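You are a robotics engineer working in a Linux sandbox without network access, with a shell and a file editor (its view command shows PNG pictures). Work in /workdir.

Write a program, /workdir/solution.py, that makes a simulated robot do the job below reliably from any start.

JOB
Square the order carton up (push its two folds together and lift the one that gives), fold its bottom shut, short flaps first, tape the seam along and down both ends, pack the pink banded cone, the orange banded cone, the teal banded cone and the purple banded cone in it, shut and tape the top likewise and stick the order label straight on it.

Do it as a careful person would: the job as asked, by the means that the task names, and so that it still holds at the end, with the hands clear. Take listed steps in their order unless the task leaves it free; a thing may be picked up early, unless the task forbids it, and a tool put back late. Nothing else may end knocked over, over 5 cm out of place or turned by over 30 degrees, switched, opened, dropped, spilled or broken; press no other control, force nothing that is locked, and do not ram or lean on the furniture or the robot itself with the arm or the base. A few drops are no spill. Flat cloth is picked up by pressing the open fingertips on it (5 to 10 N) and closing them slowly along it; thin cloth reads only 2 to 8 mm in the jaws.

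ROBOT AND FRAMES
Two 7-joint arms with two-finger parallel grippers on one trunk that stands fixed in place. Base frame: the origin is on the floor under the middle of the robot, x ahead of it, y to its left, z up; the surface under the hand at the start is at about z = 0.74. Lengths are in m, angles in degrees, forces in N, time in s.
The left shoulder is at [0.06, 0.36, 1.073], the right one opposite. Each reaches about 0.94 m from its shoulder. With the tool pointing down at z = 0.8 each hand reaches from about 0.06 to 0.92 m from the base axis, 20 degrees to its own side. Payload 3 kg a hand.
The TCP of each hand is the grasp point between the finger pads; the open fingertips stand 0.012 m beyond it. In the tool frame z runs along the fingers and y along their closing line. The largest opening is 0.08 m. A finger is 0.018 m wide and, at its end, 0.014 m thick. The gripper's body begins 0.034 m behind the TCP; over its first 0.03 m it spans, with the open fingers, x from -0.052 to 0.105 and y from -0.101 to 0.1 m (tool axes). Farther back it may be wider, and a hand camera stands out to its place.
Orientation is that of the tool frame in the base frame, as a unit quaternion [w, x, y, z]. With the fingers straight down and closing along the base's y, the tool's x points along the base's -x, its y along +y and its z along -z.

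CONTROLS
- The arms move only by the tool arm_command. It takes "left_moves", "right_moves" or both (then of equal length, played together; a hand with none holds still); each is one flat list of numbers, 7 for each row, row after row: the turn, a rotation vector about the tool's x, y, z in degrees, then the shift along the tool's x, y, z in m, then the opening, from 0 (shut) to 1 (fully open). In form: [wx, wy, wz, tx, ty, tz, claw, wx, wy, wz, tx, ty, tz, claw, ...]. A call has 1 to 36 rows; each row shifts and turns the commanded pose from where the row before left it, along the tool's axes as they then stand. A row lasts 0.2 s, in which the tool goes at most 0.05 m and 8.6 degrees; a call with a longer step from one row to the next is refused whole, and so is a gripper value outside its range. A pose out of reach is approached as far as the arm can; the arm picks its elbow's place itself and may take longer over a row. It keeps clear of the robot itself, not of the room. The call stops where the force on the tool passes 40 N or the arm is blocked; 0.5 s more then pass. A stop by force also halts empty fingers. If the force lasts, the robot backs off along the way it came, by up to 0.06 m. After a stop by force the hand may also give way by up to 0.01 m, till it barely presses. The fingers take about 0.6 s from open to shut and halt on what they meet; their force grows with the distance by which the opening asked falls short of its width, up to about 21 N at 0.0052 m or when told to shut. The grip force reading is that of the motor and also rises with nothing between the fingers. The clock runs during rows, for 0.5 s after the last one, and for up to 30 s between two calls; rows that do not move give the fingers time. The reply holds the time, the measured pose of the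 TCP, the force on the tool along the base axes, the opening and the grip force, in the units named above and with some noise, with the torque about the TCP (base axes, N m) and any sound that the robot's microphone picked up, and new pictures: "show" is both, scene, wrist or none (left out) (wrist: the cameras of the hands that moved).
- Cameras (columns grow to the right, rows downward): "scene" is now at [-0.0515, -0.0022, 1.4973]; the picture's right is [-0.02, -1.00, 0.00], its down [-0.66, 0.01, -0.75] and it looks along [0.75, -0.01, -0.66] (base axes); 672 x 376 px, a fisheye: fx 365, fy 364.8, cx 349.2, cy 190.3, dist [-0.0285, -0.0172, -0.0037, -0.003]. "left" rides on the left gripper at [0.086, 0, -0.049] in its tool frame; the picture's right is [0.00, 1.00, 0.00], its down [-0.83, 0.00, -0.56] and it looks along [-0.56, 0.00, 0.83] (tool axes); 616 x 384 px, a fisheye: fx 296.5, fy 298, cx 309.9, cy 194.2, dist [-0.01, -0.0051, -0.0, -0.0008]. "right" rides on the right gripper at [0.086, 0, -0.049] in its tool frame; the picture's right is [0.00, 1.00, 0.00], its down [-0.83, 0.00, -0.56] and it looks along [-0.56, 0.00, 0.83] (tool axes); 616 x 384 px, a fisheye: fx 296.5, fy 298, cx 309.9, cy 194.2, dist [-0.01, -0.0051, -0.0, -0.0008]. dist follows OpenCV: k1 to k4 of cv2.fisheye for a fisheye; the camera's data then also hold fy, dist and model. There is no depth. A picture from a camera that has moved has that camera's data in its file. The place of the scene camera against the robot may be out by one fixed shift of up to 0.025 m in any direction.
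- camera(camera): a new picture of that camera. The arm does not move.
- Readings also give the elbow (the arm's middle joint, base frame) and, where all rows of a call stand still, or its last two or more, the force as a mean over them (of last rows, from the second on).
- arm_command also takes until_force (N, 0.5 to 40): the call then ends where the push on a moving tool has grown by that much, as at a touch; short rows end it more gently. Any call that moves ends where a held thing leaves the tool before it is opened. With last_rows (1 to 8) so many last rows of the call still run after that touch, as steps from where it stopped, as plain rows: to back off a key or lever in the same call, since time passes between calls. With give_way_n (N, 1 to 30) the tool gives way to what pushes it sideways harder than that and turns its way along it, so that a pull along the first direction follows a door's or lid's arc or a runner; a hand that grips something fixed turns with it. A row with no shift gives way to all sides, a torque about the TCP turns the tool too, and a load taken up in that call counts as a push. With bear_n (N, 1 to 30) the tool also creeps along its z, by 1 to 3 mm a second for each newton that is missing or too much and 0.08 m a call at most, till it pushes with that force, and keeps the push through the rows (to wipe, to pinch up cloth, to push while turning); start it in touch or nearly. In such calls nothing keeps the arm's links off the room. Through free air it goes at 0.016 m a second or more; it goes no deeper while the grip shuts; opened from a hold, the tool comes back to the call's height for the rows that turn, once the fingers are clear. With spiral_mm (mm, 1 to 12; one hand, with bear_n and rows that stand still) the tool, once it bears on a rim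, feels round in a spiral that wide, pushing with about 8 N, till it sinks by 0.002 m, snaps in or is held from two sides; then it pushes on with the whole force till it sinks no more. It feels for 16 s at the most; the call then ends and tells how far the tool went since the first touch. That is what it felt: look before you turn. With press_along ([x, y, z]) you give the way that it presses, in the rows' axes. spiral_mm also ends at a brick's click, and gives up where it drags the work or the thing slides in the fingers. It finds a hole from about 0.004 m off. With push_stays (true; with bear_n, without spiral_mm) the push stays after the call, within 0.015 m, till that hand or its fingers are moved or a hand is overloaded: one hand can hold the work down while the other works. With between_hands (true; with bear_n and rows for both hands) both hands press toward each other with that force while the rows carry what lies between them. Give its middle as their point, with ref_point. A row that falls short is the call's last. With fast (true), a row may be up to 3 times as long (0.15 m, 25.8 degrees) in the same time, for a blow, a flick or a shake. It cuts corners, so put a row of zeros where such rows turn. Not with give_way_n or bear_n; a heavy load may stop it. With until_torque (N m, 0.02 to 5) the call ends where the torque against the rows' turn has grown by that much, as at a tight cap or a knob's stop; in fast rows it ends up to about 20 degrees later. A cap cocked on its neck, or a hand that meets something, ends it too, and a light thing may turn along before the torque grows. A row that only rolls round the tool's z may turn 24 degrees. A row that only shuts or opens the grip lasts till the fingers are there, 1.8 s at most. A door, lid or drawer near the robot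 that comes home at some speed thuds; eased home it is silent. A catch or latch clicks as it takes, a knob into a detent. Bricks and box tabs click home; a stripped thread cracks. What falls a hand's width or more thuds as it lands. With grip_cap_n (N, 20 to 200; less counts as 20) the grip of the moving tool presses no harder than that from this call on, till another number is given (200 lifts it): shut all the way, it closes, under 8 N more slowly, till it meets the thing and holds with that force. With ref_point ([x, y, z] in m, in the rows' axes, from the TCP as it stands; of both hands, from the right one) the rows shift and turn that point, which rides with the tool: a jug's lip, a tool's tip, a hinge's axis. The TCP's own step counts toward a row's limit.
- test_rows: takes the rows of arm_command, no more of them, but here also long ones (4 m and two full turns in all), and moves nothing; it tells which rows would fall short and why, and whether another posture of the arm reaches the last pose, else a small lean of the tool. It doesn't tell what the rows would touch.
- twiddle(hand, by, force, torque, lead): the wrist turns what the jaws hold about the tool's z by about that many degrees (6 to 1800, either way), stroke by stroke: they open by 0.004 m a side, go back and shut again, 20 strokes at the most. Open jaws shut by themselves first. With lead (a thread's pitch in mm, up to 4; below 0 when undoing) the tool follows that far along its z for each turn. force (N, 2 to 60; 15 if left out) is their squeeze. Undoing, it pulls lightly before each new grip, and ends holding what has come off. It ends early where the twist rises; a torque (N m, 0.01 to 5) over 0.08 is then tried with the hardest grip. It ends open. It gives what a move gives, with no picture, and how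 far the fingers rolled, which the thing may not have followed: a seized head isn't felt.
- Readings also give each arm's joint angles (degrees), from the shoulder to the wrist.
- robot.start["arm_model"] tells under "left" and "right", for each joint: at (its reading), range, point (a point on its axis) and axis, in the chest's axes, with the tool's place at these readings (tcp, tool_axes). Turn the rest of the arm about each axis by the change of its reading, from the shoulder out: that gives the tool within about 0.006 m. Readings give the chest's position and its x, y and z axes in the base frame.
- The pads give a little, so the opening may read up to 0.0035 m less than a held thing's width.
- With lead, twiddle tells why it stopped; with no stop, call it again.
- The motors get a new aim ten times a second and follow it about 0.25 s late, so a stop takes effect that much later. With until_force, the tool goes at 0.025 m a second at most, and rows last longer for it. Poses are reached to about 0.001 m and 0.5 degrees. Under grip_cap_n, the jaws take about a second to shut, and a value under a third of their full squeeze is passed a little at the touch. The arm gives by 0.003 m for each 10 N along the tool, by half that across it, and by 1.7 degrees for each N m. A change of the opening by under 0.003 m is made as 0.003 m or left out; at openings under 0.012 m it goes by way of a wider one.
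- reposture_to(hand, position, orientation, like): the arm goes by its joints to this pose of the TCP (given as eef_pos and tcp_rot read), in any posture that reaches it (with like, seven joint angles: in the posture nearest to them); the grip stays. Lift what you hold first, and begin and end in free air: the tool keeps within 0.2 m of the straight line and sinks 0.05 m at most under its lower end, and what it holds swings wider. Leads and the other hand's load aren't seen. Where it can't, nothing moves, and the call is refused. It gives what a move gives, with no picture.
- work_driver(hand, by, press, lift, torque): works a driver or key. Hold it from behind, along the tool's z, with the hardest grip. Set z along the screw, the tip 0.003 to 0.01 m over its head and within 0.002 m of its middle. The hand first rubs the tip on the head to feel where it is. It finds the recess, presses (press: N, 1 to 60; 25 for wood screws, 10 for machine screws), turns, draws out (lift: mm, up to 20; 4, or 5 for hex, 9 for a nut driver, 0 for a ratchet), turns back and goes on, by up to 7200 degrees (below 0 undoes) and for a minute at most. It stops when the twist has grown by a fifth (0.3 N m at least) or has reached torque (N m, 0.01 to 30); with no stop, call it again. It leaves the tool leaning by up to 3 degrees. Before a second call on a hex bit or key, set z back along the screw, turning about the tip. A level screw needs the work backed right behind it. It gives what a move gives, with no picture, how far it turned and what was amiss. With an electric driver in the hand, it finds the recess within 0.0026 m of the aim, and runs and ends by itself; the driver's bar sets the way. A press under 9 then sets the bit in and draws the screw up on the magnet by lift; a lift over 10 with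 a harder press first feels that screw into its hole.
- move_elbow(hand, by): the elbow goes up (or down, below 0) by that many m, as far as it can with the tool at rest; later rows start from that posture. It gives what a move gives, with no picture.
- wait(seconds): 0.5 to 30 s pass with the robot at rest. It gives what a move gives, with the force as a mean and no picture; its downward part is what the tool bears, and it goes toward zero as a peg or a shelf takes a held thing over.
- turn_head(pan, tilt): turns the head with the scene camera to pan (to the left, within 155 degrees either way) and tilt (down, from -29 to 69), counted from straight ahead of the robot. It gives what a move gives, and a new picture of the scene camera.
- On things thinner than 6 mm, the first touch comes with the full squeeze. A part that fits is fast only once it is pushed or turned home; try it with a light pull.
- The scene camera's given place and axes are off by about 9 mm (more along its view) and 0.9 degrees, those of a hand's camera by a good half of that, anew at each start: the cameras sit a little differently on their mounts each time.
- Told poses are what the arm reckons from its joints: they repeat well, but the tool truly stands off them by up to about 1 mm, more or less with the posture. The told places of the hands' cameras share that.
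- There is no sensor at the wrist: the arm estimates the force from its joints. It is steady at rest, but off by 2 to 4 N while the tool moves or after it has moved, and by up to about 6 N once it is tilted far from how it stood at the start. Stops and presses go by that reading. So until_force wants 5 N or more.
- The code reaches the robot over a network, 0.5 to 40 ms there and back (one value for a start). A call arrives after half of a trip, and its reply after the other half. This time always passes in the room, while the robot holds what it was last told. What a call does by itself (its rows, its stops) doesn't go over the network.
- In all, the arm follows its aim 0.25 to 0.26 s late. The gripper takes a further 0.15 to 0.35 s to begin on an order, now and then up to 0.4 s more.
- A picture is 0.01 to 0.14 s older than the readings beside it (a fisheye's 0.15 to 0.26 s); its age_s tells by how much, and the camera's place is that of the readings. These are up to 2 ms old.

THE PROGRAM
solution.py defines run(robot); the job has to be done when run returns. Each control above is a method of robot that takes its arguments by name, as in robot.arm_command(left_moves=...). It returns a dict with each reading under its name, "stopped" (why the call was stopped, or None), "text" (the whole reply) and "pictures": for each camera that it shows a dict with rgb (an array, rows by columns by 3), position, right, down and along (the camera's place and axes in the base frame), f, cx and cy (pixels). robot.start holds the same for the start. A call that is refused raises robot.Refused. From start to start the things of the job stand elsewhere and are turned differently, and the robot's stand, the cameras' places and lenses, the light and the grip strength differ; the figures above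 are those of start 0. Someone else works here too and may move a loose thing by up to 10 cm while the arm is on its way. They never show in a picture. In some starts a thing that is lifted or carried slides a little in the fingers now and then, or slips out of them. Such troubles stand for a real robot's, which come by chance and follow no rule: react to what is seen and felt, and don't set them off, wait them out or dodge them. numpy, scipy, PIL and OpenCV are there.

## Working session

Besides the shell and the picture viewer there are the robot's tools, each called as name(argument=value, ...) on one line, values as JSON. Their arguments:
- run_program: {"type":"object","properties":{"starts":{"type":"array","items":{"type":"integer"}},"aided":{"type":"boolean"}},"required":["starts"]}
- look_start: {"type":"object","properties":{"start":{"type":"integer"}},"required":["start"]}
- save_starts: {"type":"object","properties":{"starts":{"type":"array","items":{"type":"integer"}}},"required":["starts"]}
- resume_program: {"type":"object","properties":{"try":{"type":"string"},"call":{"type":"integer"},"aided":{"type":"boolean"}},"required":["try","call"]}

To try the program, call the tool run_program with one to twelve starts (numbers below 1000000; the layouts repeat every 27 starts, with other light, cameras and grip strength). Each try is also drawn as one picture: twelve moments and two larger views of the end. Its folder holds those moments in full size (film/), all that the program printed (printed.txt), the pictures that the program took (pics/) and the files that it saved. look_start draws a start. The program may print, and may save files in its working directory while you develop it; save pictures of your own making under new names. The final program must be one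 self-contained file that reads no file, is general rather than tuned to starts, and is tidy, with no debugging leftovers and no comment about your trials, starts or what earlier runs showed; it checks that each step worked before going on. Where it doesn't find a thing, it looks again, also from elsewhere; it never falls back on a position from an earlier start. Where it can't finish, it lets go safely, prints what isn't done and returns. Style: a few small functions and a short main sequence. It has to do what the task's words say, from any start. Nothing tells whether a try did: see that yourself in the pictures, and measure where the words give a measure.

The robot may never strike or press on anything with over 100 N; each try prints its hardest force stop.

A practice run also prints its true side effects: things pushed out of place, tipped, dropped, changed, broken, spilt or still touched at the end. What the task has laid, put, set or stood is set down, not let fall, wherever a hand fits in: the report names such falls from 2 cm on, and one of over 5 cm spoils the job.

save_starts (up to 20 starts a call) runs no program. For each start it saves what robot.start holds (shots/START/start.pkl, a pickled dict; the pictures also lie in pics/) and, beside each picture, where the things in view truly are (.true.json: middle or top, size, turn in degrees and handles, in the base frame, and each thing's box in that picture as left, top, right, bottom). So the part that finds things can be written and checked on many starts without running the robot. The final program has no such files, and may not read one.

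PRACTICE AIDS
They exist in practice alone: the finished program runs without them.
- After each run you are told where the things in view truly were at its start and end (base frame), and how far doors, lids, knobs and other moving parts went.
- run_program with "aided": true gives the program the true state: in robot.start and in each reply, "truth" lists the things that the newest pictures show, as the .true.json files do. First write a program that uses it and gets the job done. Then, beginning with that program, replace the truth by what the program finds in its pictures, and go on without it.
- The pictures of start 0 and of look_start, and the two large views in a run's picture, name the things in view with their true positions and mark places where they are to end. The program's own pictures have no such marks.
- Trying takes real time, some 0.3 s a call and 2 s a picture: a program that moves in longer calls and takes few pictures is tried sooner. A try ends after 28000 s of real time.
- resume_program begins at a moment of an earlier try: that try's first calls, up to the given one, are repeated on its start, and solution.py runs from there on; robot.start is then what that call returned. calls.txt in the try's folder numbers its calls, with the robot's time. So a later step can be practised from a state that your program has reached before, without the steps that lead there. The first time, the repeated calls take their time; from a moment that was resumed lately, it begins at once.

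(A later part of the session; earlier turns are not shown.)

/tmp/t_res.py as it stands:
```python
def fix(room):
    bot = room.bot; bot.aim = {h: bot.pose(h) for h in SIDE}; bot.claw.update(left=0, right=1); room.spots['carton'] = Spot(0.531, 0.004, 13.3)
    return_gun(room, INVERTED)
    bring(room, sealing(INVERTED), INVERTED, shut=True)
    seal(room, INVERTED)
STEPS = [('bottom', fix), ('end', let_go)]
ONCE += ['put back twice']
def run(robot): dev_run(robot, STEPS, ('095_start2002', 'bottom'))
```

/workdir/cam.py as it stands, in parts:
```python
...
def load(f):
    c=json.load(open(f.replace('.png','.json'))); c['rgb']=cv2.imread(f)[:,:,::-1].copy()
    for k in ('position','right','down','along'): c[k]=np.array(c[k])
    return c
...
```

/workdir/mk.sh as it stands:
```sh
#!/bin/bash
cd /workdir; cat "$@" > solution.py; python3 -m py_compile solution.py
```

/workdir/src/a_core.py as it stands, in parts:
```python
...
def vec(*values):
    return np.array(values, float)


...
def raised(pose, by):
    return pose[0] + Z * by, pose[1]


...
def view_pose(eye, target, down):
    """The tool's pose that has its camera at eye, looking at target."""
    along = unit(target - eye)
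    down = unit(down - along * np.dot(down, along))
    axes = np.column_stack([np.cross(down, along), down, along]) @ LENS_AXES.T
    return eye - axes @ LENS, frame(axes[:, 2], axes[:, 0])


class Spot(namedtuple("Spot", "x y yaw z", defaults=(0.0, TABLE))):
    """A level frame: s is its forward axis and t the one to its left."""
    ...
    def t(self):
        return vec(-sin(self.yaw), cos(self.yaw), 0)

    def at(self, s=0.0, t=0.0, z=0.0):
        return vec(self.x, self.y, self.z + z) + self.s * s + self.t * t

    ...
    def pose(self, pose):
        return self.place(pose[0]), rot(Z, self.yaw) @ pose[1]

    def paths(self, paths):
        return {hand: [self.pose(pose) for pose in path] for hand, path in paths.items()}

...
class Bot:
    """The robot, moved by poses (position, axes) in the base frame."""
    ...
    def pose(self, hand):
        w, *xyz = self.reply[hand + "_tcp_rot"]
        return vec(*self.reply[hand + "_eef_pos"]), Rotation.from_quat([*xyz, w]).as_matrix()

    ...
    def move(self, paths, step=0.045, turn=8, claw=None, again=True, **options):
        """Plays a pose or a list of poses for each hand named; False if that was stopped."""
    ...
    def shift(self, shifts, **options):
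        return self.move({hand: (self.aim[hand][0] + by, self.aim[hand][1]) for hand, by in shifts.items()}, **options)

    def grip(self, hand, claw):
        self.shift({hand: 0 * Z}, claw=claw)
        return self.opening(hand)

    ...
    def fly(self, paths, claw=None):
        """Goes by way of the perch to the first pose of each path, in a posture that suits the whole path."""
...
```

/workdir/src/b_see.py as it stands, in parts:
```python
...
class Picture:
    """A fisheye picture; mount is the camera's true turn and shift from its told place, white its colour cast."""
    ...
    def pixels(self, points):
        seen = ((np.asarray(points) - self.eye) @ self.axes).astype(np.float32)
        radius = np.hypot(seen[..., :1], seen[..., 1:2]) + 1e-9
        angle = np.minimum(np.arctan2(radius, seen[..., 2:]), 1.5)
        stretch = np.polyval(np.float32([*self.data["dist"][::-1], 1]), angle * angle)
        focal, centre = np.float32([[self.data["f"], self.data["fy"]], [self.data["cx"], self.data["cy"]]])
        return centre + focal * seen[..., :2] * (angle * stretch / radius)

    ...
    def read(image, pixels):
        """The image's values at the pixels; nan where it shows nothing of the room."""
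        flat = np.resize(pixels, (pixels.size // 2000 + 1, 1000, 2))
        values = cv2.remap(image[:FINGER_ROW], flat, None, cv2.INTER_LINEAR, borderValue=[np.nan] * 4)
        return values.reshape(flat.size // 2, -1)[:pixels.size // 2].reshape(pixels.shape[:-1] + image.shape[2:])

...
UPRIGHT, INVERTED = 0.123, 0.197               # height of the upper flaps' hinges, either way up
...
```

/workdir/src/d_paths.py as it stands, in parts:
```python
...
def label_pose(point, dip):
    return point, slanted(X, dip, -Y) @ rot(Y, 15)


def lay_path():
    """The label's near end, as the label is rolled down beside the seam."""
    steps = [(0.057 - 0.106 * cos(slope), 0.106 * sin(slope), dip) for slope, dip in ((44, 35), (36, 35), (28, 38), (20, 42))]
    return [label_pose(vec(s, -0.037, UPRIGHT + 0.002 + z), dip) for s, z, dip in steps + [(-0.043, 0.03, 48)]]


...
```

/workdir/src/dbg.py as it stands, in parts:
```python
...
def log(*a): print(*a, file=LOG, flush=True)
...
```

View /workdir/v/a.png

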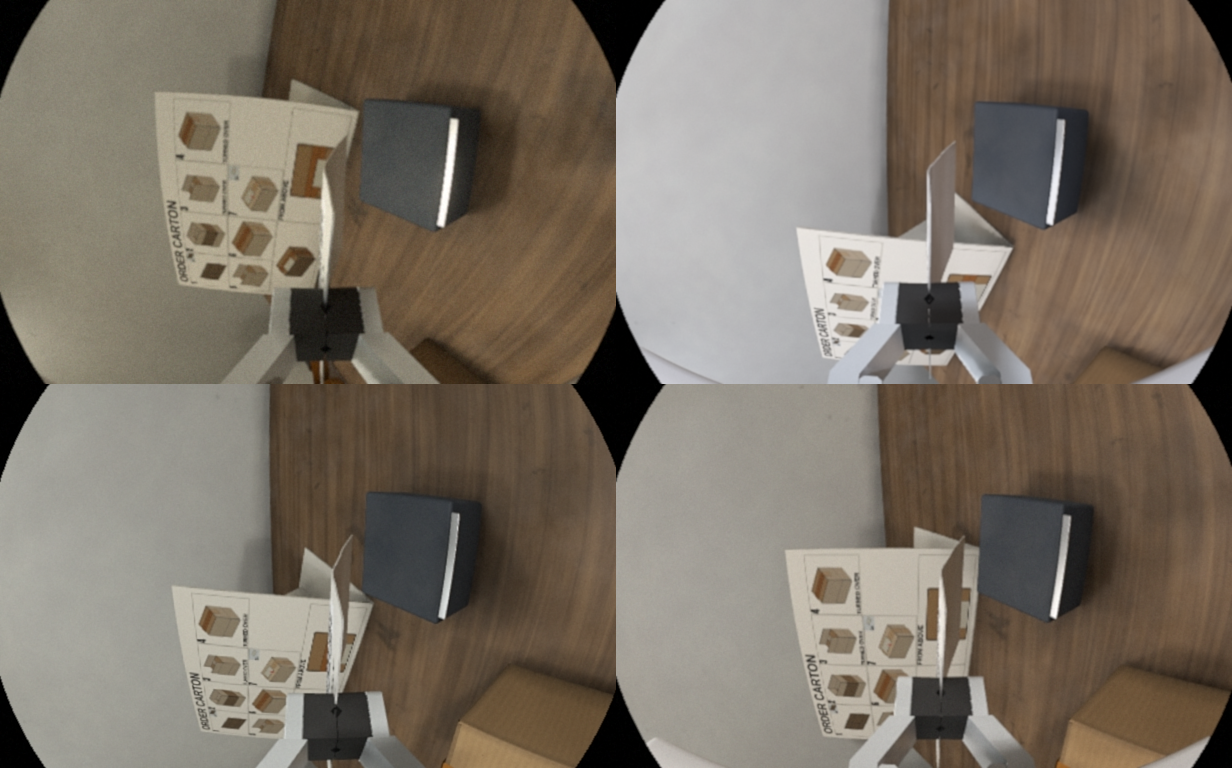

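```bash
cd /workdir && cat /tmp/res.sh; cat > /tmp/t_lab.py <<'E'
KEYS = 'find bench open stand square short bottom flip splay pack top label'.split()
STEPS = [(k, f) for k, (_, f) in zip(KEYS, STEPS)] + [('end', let_go)]
from PIL import Image
SHOTS = []
_m2 = Bot.move
def m2(self, paths, *a, **k):
    r = _m2(self, paths, *a, **k)
    if sys._getframe(1).f_code.co_name == 'stick_label' or sys._getframe(3).f_code.co_name == 'stick_label' and sys._getframe(2).f_code.co_name == 'grip':
        self.robot.wait(seconds=0.5)
        rep = self.robot.camera(camera='left'); t = [t for t in rep.get('truth') or [] if isinstance(t, dict) and t['name'] == 'order label']; log(t)
        P = Picture(rep['pictures']['left'], np.zeros(6), 0); u, v = P.pixels(vec(*CEN, .89))
        SHOTS.append(Image.fromarray(rep['pictures']['left']['rgb']).crop((u - 154, v - 96, u + 154, v + 96)).resize((616, 384)))
        im = Image.new('RGB', (1232, 1152))
        for i, s in enumerate(SHOTS[:6]): im.paste(s, (616 * (i % 2), 384 * (i // 2)))
        im.save('see.png')
    return r
Bot.move = m2
_tl = take_label; CEN = [0, 0]
def take_label(room):
    _tl(room); c = room.spots['carton']; CEN[:] = c.at(0, -.037)[:2]
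    room.bot.pinning = 'right'
    room.bot.fly({'left': view_pose(c.at(0.02, .17, .2), c.at(0, -.037, .14), -Z) if 0 else view_pose(c.at(0.03, .16, .24), c.at(0, -.037, .15), Z)})
    room.bot.pinning = None
E
/tmp/res.sh /tmp/t_lab.py 101_start3008 label
```

```text
#!/bin/bash
# usage: res.sh steps-file run step   -> builds solution.py for a resume, prints the call number
cd /workdir; sed "s/dev_run(robot, STEPS)/dev_run(robot, STEPS, ('$2', '$3'))/" $1 > /tmp/t_res.py; ./mk.sh src/[a-z]_*.py src/dbg.py /tmp/t_res.py; grep "===== $3" runs/$2/log.txt
===== label after call 647
```

```bash
cd /workdir && echo 'def run(robot): dev_run(robot, STEPS)' >> /tmp/t_lab.py && /tmp/res.sh /tmp/t_lab.py 101_start3008 label
```

```text
===== label after call 647
```

resume_program(try="101_start3008", call=647, aided=true)

```text
start 3008: the program ran to its end; ended at 1171 s after 67 calls; force stops 0; side effects: none; picture: runs/102_start3008/film.png
truly, at the start (base frame, m): pink banded cone middle [0.427, -0.252, 0.787], turned 176.0 degrees; order carton inside top [0.495, 0.058, 0.819], turned -60.0 degrees; orange banded cone middle [0.565, -0.37, 0.787], turned -93.0 degrees; teal banded cone middle [0.516, -0.248, 0.787], turned 4.0 degrees; purple banded cone middle [0.46, -0.337, 0.787], turned -170.0 degrees; order label middle [0.713, -0.316, 0.815], turned -71.0 degrees; order carton back bottom flap middle [0.532, -0.094, 0.751], turned to 0.0 degrees (shut 90.0, open 0.0); order carton back wall middle [0.617, -0.044, 0.751], turned to 178.0 degrees (shut 90.0, open 0.0); order carton left bottom flap middle [0.445, 0.064, 0.748], turned to 0.0 degrees (shut 90.0, open 0.0); order carton left wall middle [0.528, 0.112, 0.748], turned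 to 2.0 degrees (shut 90.0, open 0.0); order carton front bottom flap middle [0.457, 0.036, 0.742], turned to -0.0 degrees (shut 90.0, open 0.0); order carton back top flap middle [0.703, 0.005, 0.751], turned to 0.0 degrees (shut 90.0, open 0.0); order carton left top flap middle [0.61, 0.159, 0.748], turned to 0.0 degrees (shut 90.0, open 0.0); order carton front top flap middle [0.629, 0.135, 0.742], turned to -0.0 degrees (shut 90.0, open 0.0); label feeder middle [0.737, -0.308, 0.777], turned -71.0 degrees
truly, at the end (base frame, m): order carton middle [0.482, 0.057, 0.802], turned 11.0 degrees; order label middle [0.509, -0.054, 0.865], turned -80.0 degrees; order carton back top flap middle [0.499, -0.058, 0.863], turned to 90.3 degrees (shut 90.0, open 0.0); order carton front top flap middle [0.489, 0.019, 0.863], turned to 90.2 degrees (shut 90.0, open 0.0); order carton left top flap middle [0.427, -0.033, 0.859], turned to 90.0 degrees (shut 90.0, open 0.0); order carton back wall middle [0.506, -0.095, 0.802], turned to 88.4 degrees (shut 90.0, open 0.0); order carton right top flap middle [0.561, -0.006, 0.859], turned to 90.0 degrees (shut 90.0, open 0.0); red tape gun middle [0.615, 0.289, 0.769], turned 0.0 degrees
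truly, parts that move: order carton back bottom flap turns from 90 (shut) to 0 (open) degrees: 0 at the start, -14.7 to 90.3 on the way, 90 at the end; order carton back wall turns from 90 (shut) to 0 (open) degrees: 178 at the start, 45 to 178 on the way, 88.4 at the end; order carton left bottom flap turns from 90 (shut) to 0 (open) degrees: 0 at the start, 0 to 97.7 on the way, 89.7 at the end; order carton left wall turns from 90 (shut) to 0 (open) degrees: 2 at the start, 2 to 135 on the way, 91.6 at the end; order carton front bottom flap turns from 90 (shut) to 0 (open) degrees: -0 at the start, -0 to 90.3 on the way, 90 at the end; order carton back top flap turns from 90 (shut) to 0 (open) degrees: 0 at the start, -48.9 to 90.4 on the way, 90.3 at the end; order carton left top flap turns from 90 (shut) to 0 (open) degrees: 0 at the start, -23.4 to 90.6 on the way, 90 at the end; order carton front top flap turns from 90 (shut) to 0 (open) degrees: -0 at the start, -48.7 to 90.4 on the way, 90.2 at the end
```

View /workdir/runs/102_start3008/see.png

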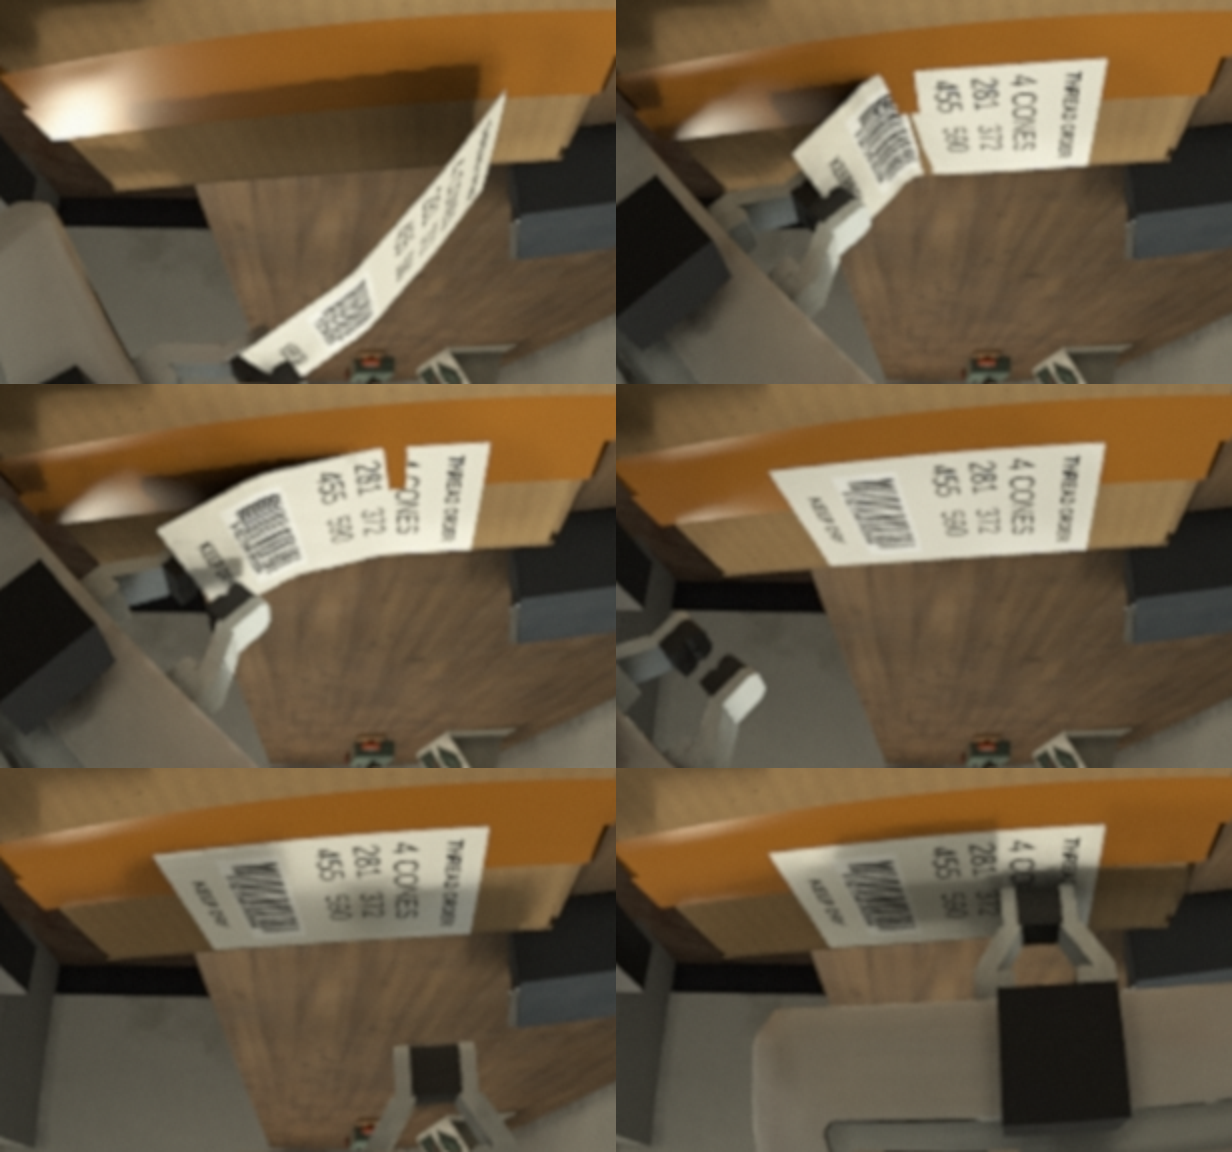

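```bash
cd /workdir && cut -c1-260 runs/102_start3008/log.txt | sed -n 4,24p
```

```text
  plan stick_label/bring 504,-19,8.7 cost 0.04 here 0.05
[656 1089] clear/m2 | l 500,449,1179 e0,-1,-1 a0 F0,-1,2 o0 | r 499,-271,1180 e-1,-1,0 a0 F0,0,4 o79 
[659 1097] approach/m2 | r 605,-354,922 e0,0,0 a0 F-3,1,4 o32 
  fit take_label/approach [92] white slate 712,-317,18.7 a0 c1.00 s0.78 guess 713,-318,18.7
[662 1100] take_label/m2 | r 615,-351,823 e1,0,1 a0 F-4,3,3 o32 
[663 1101] take_label/m2 | r 662,-334,822 e1,0,0 a0 F-5,0,3 o32 
[664 1102] take_label/m2 | r 660,-335,826 e-1,-1,4 a1 F-7,-2,12 o5 
[665 1105] take_label/m2 | r 634,-344,872 e1,0,0 a0 F0,2,3 o0 
[666 1108] take_label/m2 | r 615,-351,1011 e0,-1,-1 a0 F-2,3,2 o0 
  MOVED take_label/take_label order label [ 713. -316.  815.  -71.    0.] [ 656. -336.  969.  -71.   47.]
[669 1112] clear/m2 | l 499,271,1180 e-1,1,0 a0 F1,-2,1 o0 
[672 1121] stick_label/m2 | r 484,-59,958 e0,-1,0 a0 F-4,1,1 o0 
[{'name': 'order label', 'centre': [0.528, -0.05, 0.916], 'size': [0.076, 0.114, 0.0], 'yaw': -80.0, 'tilt': 47, 'foot_top_z': [0.877, 0.956]}]
[673 1125] stick_label/m2 | r 461,-63,896 e1,-1,1 a0 F-1,1,8 o0 
[{'name': 'order label', 'centre': [0.514, -0.053, 0.879], 'size': [0.076, 0.114, 0.0], 'yaw': -80.0, 'tilt': 0, 'foot_top_z': [0.864, 0.893]}]
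[674 1128] stick_label/m2 | r 461,-63,896 e1,-1,1 a0 F-2,1,4 o16 
[{'name': 'order label', 'centre': [0.511, -0.053, 0.877], 'size': [0.076, 0.114, 0.0], 'yaw': -80.0, 'tilt': 11, 'foot_top_z': [0.864, 0.889]}]
[675 1133] stick_label/m2 | r 415,-71,924 e1,-1,-1 a0 F-3,1,1 o16 
[{'name': 'order label', 'centre': [0.509, -0.054, 0.865], 'size': [0.076, 0.114, 0.0], 'yaw': -80.0, 'tilt': 0, 'foot_top_z': [0.864, 0.865]}]
[676 1136] stick_label/m2 | r 543,-49,938 e1,-1,-2 a1 F-3,1,1 o0 
[{'name': 'order label', 'centre': [0.509, -0.054, 0.865], 'size': [0.076, 0.114, 0.0], 'yaw': -80.0, 'tilt': 0, 'foot_top_z': [0.864, 0.865]}]
```

```bash
cd /workdir && cat > /tmp/t_lab2.py <<'E'
from PIL import Image
def run(robot):
    robot.start.update({k: v for k, v in pickle.load(open('/workdir/shots/0/start.pkl', 'rb')).items() if k not in robot.start})
    bot = Bot(robot); spot = Spot(.496, -.019, 9.6); S = []
    def see():
        rep = robot.camera(camera='right'); log([t for t in rep.get('truth') or [] if isinstance(t, dict) and t['name'] == 'order label'])
        S.append(Image.fromarray(rep['pictures']['right']['rgb'])); im = Image.new('RGB', (1232, 1152))
        for i, s in enumerate(S[:6]): im.paste(s, (616 * (i % 2), 384 * (i // 2)))
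        im.save('see.png')
    bot.claw['right'] = 0; bot.aim['right'] = spot.pose(raised(lay_path()[0], 0.02)); see()
    bot.move(spot.paths({"right": lay_path()}), step=0.005); see()
    bot.grip("right", 0.2); see()
    away = [label_pose(vec(s, -0.037, UPRIGHT + z), dip) for s, z, dip in ((-0.055, 0.036, 52), (-0.075, 0.042, 55), (-0.09, 0.062, 55))]
    bot.move(spot.paths({"right": away}), step=0.005); see()
    bot.shift({'right': Z * .04}); see()
E
./mk.sh src/[a-z]_*.py src/dbg.py /tmp/t_lab2.py
```

```text
(no output)
```

resume_program(try="101_start3008", call=669, aided=true)

```text
start 3008: the program ran to its end; ended at 1124 s after 9 calls; force stops 0; side effects: none; picture: runs/103_start3008/film.png
truly, at the start (base frame, m): pink banded cone middle [0.427, -0.252, 0.787], turned 176.0 degrees; order carton inside top [0.495, 0.058, 0.819], turned -60.0 degrees; orange banded cone middle [0.565, -0.37, 0.787], turned -93.0 degrees; teal banded cone middle [0.516, -0.248, 0.787], turned 4.0 degrees; purple banded cone middle [0.46, -0.337, 0.787], turned -170.0 degrees; order label middle [0.713, -0.316, 0.815], turned -71.0 degrees; order carton back bottom flap middle [0.532, -0.094, 0.751], turned to 0.0 degrees (shut 90.0, open 0.0); order carton back wall middle [0.617, -0.044, 0.751], turned to 178.0 degrees (shut 90.0, open 0.0); order carton left bottom flap middle [0.445, 0.064, 0.748], turned to 0.0 degrees (shut 90.0, open 0.0); order carton left wall middle [0.528, 0.112, 0.748], turned to 2.0 degrees (shut 90.0, open 0.0); order carton front bottom flap middle [0.457, 0.036, 0.742], turned to -0.0 degrees (shut 90.0, open 0.0); order carton back top flap middle [0.703, 0.005, 0.751], turned to 0.0 degrees (shut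 90.0, open 0.0); order carton left top flap middle [0.61, 0.159, 0.748], turned to 0.0 degrees (shut 90.0, open 0.0); order carton front top flap middle [0.629, 0.135, 0.742], turned to -0.0 degrees (shut 90.0, open 0.0); label feeder middle [0.737, -0.308, 0.777], turned -71.0 degrees
truly, at the end (base frame, m): order carton middle [0.482, 0.056, 0.802], turned 10.0 degrees; pink banded cone middle [0.499, 0.031, 0.793], turned 172.0 degrees; order label middle [0.506, -0.055, 0.865], turned -81.0 degrees; order carton left top flap middle [0.426, -0.033, 0.859], turned to 90.0 degrees (shut 90.0, open 0.0); order carton back top flap middle [0.498, -0.059, 0.863], turned to 90.3 degrees (shut 90.0, open 0.0); order carton front top flap middle [0.489, 0.018, 0.863], turned to 90.3 degrees (shut 90.0, open 0.0); order carton left wall middle [0.388, -0.039, 0.802], turned to 91.6 degrees (shut 90.0, open 0.0); order carton back wall middle [0.505, -0.096, 0.802], turned to 88.4 degrees (shut 90.0, open 0.0); order carton right top flap middle [0.561, -0.007, 0.859], turned to 90.0 degrees (shut 90.0, open 0.0); order carton left bottom flap middle [0.426, -0.033, 0.745], turned to 89.7 degrees (shut 90.0, open 0.0); order carton back bottom flap middle [0.498, -0.059, 0.742], turned to 90.0 degrees (shut 90.0, open 0.0); order carton right wall middle [0.599, -0.002, 0.802], turned to 91.6 degrees (shut 90.0, open 0.0); label feeder middle [0.737, -0.308, 0.777], turned -71.0 degrees
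truly, parts that move: order carton back bottom flap turns from 90 (shut) to 0 (open) degrees: 0 at the start, 0 to 90 on the way, 90 at the end; order carton back wall turns from 90 (shut) to 0 (open) degrees: 178 at the start, 88.4 to 178 on the way, 88.4 at the end; order carton left bottom flap turns from 90 (shut) to 0 (open) degrees: 0 at the start, 0 to 89.7 on the way, 89.7 at the end; order carton left wall turns from 90 (shut) to 0 (open) degrees: 2 at the start, 2 to 91.6 on the way, 91.6 at the end; order carton front bottom flap turns from 90 (shut) to 0 (open) degrees: -0 at the start, -0 to -0 on the way, -0 at the end; order carton back top flap turns from 90 (shut) to 0 (open) degrees: 0 at the start, 0 to 90.3 on the way, 90.3 at the end; order carton left top flap turns from 90 (shut) to 0 (open) degrees: 0 at the start, 0 to 90 on the way, 90 at the end; order carton front top flap turns from 90 (shut) to 0 (open) degrees: -0 at the start, -0 to 90.3 on the way, 90.3 at the end
```

View /workdir/runs/103_start3008/see.png

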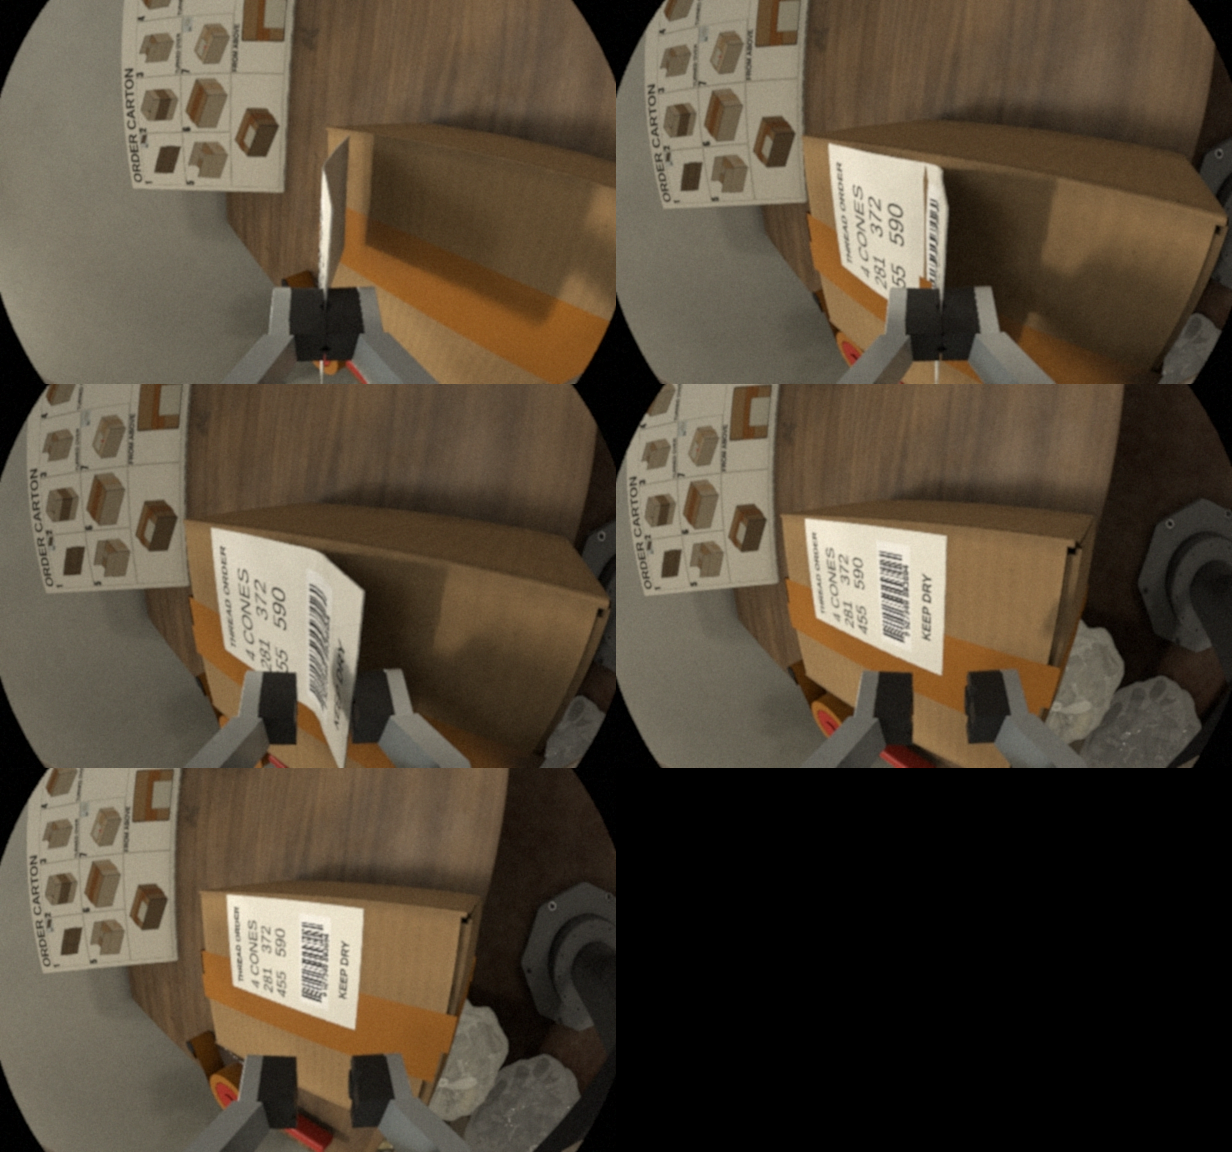

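```bash
cd /workdir && cut -c1-200 runs/103_start3008/log.txt; sed -n 668,676p runs/101_start3008/calls.txt
```

```text
[{'name': 'order label', 'centre': [0.527, -0.051, 0.917], 'size': [0.076, 0.114, 0.0], 'yaw': -81.0, 'tilt': 48, 'foot_top_z': [0.877, 0.957]}]
[1 1118]  | r 461,-63,896 e1,0,1 a0 F-2,0,4 o0 
[{'name': 'order label', 'centre': [0.513, -0.053, 0.879], 'size': [0.076, 0.114, 0.0], 'yaw': -81.0, 'tilt': 1, 'foot_top_z': [0.864, 0.893]}]
[2 1119]  | r 461,-63,896 e1,0,1 a0 F-3,1,3 o16 
[{'name': 'order label', 'centre': [0.51, -0.054, 0.876], 'size': [0.076, 0.114, 0.0], 'yaw': -81.0, 'tilt': 3, 'foot_top_z': [0.864, 0.888]}]
[3 1123]  | r 414,-71,925 e1,-1,0 a0 F-4,0,3 o16 
[{'name': 'order label', 'centre': [0.506, -0.055, 0.865], 'size': [0.076, 0.114, 0.0], 'yaw': -81.0, 'tilt': 0, 'foot_top_z': [0.864, 0.866]}]
[4 1124]  | r 414,-72,965 e1,-1,0 a0 F-3,1,2 o16 
[{'name': 'order label', 'centre': [0.506, -0.055, 0.865], 'size': [0.076, 0.114, 0.0], 'yaw': -81.0, 'tilt': 0, 'foot_top_z': [0.864, 0.866]}]
668 1109.7 s camera
669 1114.0 s arm_command
670 1117.5 s arm_command
671 1118.6 s arm_command
672 1121.7 s arm_command
673 1123.4 s arm_command
674 1126.3 s arm_command
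675 1127.0 s arm_command
676 1127.7 s arm_command
```

```bash
cd /workdir && python3 - <<'E'
s=open('/tmp/t_lab2.py').read()
s=s[:s.index("    bot.claw['right'] = 0")]+"    see(); robot.wait(seconds=2); see(); bot.shift({'right': Z * .04}); see(); bot.shift({'right': Z * .04}); see()\n"
open('/tmp/t_lab3.py','w').write(s)
E
./mk.sh src/[a-z]_*.py src/dbg.py /tmp/t_lab3.py
```

```text
(no output)
```

resume_program(try="101_start3008", call=672, aided=true)

```text
start 3008: the program ran to its end; ended at 1126 s after 7 calls; force stops 0; side effects: none; picture: runs/104_start3008/film.png
truly, at the start (base frame, m): pink banded cone middle [0.427, -0.252, 0.787], turned 176.0 degrees; order carton inside top [0.495, 0.058, 0.819], turned -60.0 degrees; orange banded cone middle [0.565, -0.37, 0.787], turned -93.0 degrees; teal banded cone middle [0.516, -0.248, 0.787], turned 4.0 degrees; purple banded cone middle [0.46, -0.337, 0.787], turned -170.0 degrees; order label middle [0.713, -0.316, 0.815], turned -71.0 degrees; order carton back bottom flap middle [0.532, -0.094, 0.751], turned to 0.0 degrees (shut 90.0, open 0.0); order carton back wall middle [0.617, -0.044, 0.751], turned to 178.0 degrees (shut 90.0, open 0.0); order carton left bottom flap middle [0.445, 0.064, 0.748], turned to 0.0 degrees (shut 90.0, open 0.0); order carton left wall middle [0.528, 0.112, 0.748], turned to 2.0 degrees (shut 90.0, open 0.0); order carton front bottom flap middle [0.457, 0.036, 0.742], turned to -0.0 degrees (shut 90.0, open 0.0); order carton back top flap middle [0.703, 0.005, 0.751], turned to 0.0 degrees (shut 90.0, open 0.0); order carton left top flap middle [0.61, 0.159, 0.748], turned to 0.0 degrees (shut 90.0, open 0.0); order carton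 front top flap middle [0.629, 0.135, 0.742], turned to -0.0 degrees (shut 90.0, open 0.0); label feeder middle [0.737, -0.308, 0.777], turned -71.0 degrees
truly, at the end (base frame, m): order carton middle [0.483, 0.056, 0.802], turned 10.0 degrees; order label middle [0.507, -0.055, 0.865], turned -81.0 degrees; order carton left top flap middle [0.427, -0.033, 0.859], turned to 90.0 degrees (shut 90.0, open 0.0); order carton back top flap middle [0.499, -0.059, 0.863], turned to 90.3 degrees (shut 90.0, open 0.0); order carton front top flap middle [0.489, 0.018, 0.863], turned to 90.3 degrees (shut 90.0, open 0.0); order carton left wall middle [0.389, -0.039, 0.802], turned to 91.6 degrees (shut 90.0, open 0.0); order carton right top flap middle [0.561, -0.007, 0.859], turned to 90.0 degrees (shut 90.0, open 0.0); order carton back wall middle [0.505, -0.096, 0.802], turned to 88.4 degrees (shut 90.0, open 0.0); order carton right wall middle [0.599, -0.001, 0.802], turned to 91.6 degrees (shut 90.0, open 0.0)
truly, parts that move: order carton back bottom flap turns from 90 (shut) to 0 (open) degrees: 0 at the start, 0 to 90 on the way, 90 at the end; order carton back wall turns from 90 (shut) to 0 (open) degrees: 178 at the start, 88.4 to 178 on the way, 88.4 at the end; order carton left bottom flap turns from 90 (shut) to 0 (open) degrees: 0 at the start, 0 to 89.7 on the way, 89.7 at the end; order carton left wall turns from 90 (shut) to 0 (open) degrees: 2 at the start, 2 to 91.6 on the way, 91.6 at the end; order carton front bottom flap turns from 90 (shut) to 0 (open) degrees: -0 at the start, -0 to -0 on the way, -0 at the end; order carton back top flap turns from 90 (shut) to 0 (open) degrees: 0 at the start, 0 to 90.3 on the way, 90.3 at the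 end; order carton left top flap turns from 90 (shut) to 0 (open) degrees: 0 at the start, 0 to 90 on the way, 90 at the end; order carton front top flap turns from 90 (shut) to 0 (open) degrees: -0 at the start, -0 to 90.3 on the way, 90.3 at the end
```

resume_program(try="101_start3008", call=674, aided=true)

```text
start 3008: the program ran to its end; ended at 1131 s after 7 calls; force stops 0; side effects: none; picture: runs/105_start3008/film.png
truly, at the start (base frame, m): pink banded cone middle [0.427, -0.252, 0.787], turned 176.0 degrees; order carton inside top [0.495, 0.058, 0.819], turned -60.0 degrees; orange banded cone middle [0.565, -0.37, 0.787], turned -93.0 degrees; teal banded cone middle [0.516, -0.248, 0.787], turned 4.0 degrees; purple banded cone middle [0.46, -0.337, 0.787], turned -170.0 degrees; order label middle [0.713, -0.316, 0.815], turned -71.0 degrees; order carton back bottom flap middle [0.532, -0.094, 0.751], turned to 0.0 degrees (shut 90.0, open 0.0); order carton back wall middle [0.617, -0.044, 0.751], turned to 178.0 degrees (shut 90.0, open 0.0); order carton left bottom flap middle [0.445, 0.064, 0.748], turned to 0.0 degrees (shut 90.0, open 0.0); order carton left wall middle [0.528, 0.112, 0.748], turned to 2.0 degrees (shut 90.0, open 0.0); order carton front bottom flap middle [0.457, 0.036, 0.742], turned to -0.0 degrees (shut 90.0, open 0.0); order carton back top flap middle [0.703, 0.005, 0.751], turned to 0.0 degrees (shut 90.0, open 0.0); order carton left top flap middle [0.61, 0.159, 0.748], turned to 0.0 degrees (shut 90.0, open 0.0); order carton front top flap middle [0.629, 0.135, 0.742], turned to -0.0 degrees (shut 90.0, open 0.0); label feeder middle [0.737, -0.308, 0.777], turned -71.0 degrees
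truly, at the end (base frame, m): order carton middle [0.483, 0.056, 0.802], turned 10.0 degrees; order label middle [0.507, -0.055, 0.865], turned -81.0 degrees; order carton back top flap middle [0.499, -0.059, 0.863], turned to 90.3 degrees (shut 90.0, open 0.0); order carton right top flap middle [0.561, -0.007, 0.859], turned to 90.0 degrees (shut 90.0, open 0.0); order carton front top flap middle [0.489, 0.018, 0.863], turned to 90.3 degrees (shut 90.0, open 0.0); order carton left top flap middle [0.427, -0.033, 0.859], turned to 90.0 degrees (shut 90.0, open 0.0); order carton back wall middle [0.505, -0.096, 0.802], turned to 88.4 degrees (shut 90.0, open 0.0); order carton right wall middle [0.599, -0.001, 0.802], turned to 91.6 degrees (shut 90.0, open 0.0); order carton left wall middle [0.389, -0.039, 0.802], turned to 91.6 degrees (shut 90.0, open 0.0); label feeder middle [0.737, -0.308, 0.777], turned -71.0 degrees; red tape gun middle [0.615, 0.289, 0.769], turned 0.0 degrees; leaflet middle [0.965, -0.087, 0.873], turned -87.0 degrees
truly, parts that move: order carton back bottom flap turns from 90 (shut) to 0 (open) degrees: 0 at the start, 0 to 90 on the way, 90 at the end; order carton back wall turns from 90 (shut) to 0 (open) degrees: 178 at the start, 88.4 to 178 on the way, 88.4 at the end; order carton left bottom flap turns from 90 (shut) to 0 (open) degrees: 0 at the start, 0 to 0 on the way, 0 at the end; order carton left wall turns from 90 (shut) to 0 (open) degrees: 2 at the start, 2 to 91.6 on the way, 91.6 at the end; order carton front bottom flap turns from 90 (shut) to 0 (open) degrees: -0 at the start, -0 to -0 on the way, -0 at the end; order carton back top flap turns from 90 (shut) to 0 (open) degrees: 0 at the start, 0 to 90.3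 on the way, 90.3 at the end; order carton left top flap turns from 90 (shut) to 0 (open) degrees: 0 at the start, 0 to 90 on the way, 90 at the end; order carton front top flap turns from 90 (shut) to 0 (open) degrees: -0 at the start, -0 to 90.3 on the way, 90.3 at the end
```

```bash
cd /workdir && python3 - <<'E'
s=open('/tmp/t_lab2.py').read()
s=s[:s.index("    bot.claw['right'] = 0")]+"""    bot.claw['right'] = 0; bot.shift({'right': Z * .03}); see()
    bot.grip('right', .2); see(); robot.wait(seconds=2); see(); bot.grip('right', .5); see(); bot.shift({'right': Z * .04 - X * .03}); see(); robot.wait(seconds=5); see()
"""
open('/tmp/t_lab3.py','w').write(s)
E
./mk.sh src/[a-z]_*.py src/dbg.py /tmp/t_lab3.py
```

```text
(no output)
```

```bash
cd /workdir && ls && wc -l src/*.py && cat mk.sh && cat /tmp/t_lab3.py
```

```text
__pycache__
cam.py
dev
last.sh
mk.sh
mont.py
pics
runs
shots
solution.py
src
start0
tab.py
truth0.pkl
v
  285 src/a_core.py
  311 src/b_see.py
  178 src/c_room.py
  174 src/d_paths.py
   90 src/dbg.py
  273 src/e_steps.py
  308 src/f_seal.py
   47 src/g_main.py
    3 src/t1.py
 1669 total
#!/bin/bash
cd /workdir; cat "$@" > solution.py; python3 -m py_compile solution.py
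from PIL import Image
def run(robot):
    robot.start.update({k: v for k, v in pickle.load(open('/workdir/shots/0/start.pkl', 'rb')).items() if k not in robot.start})
    bot = Bot(robot); spot = Spot(.496, -.019, 9.6); S = []
    def see():
        rep = robot.camera(camera='right'); log([t for t in rep.get('truth') or [] if isinstance(t, dict) and t['name'] == 'order label'])
        S.append(Image.fromarray(rep['pictures']['right']['rgb'])); im = Image.new('RGB', (1232, 1152))
        for i, s in enumerate(S[:6]): im.paste(s, (616 * (i % 2), 384 * (i // 2)))
        im.save('see.png')
    bot.claw['right'] = 0; bot.shift({'right': Z * .03}); see()
    bot.grip('right', .2); see(); robot.wait(seconds=2); see(); bot.grip('right', .5); see(); bot.shift({'right': Z * .04 - X * .03}); see(); robot.wait(seconds=5); see()
```

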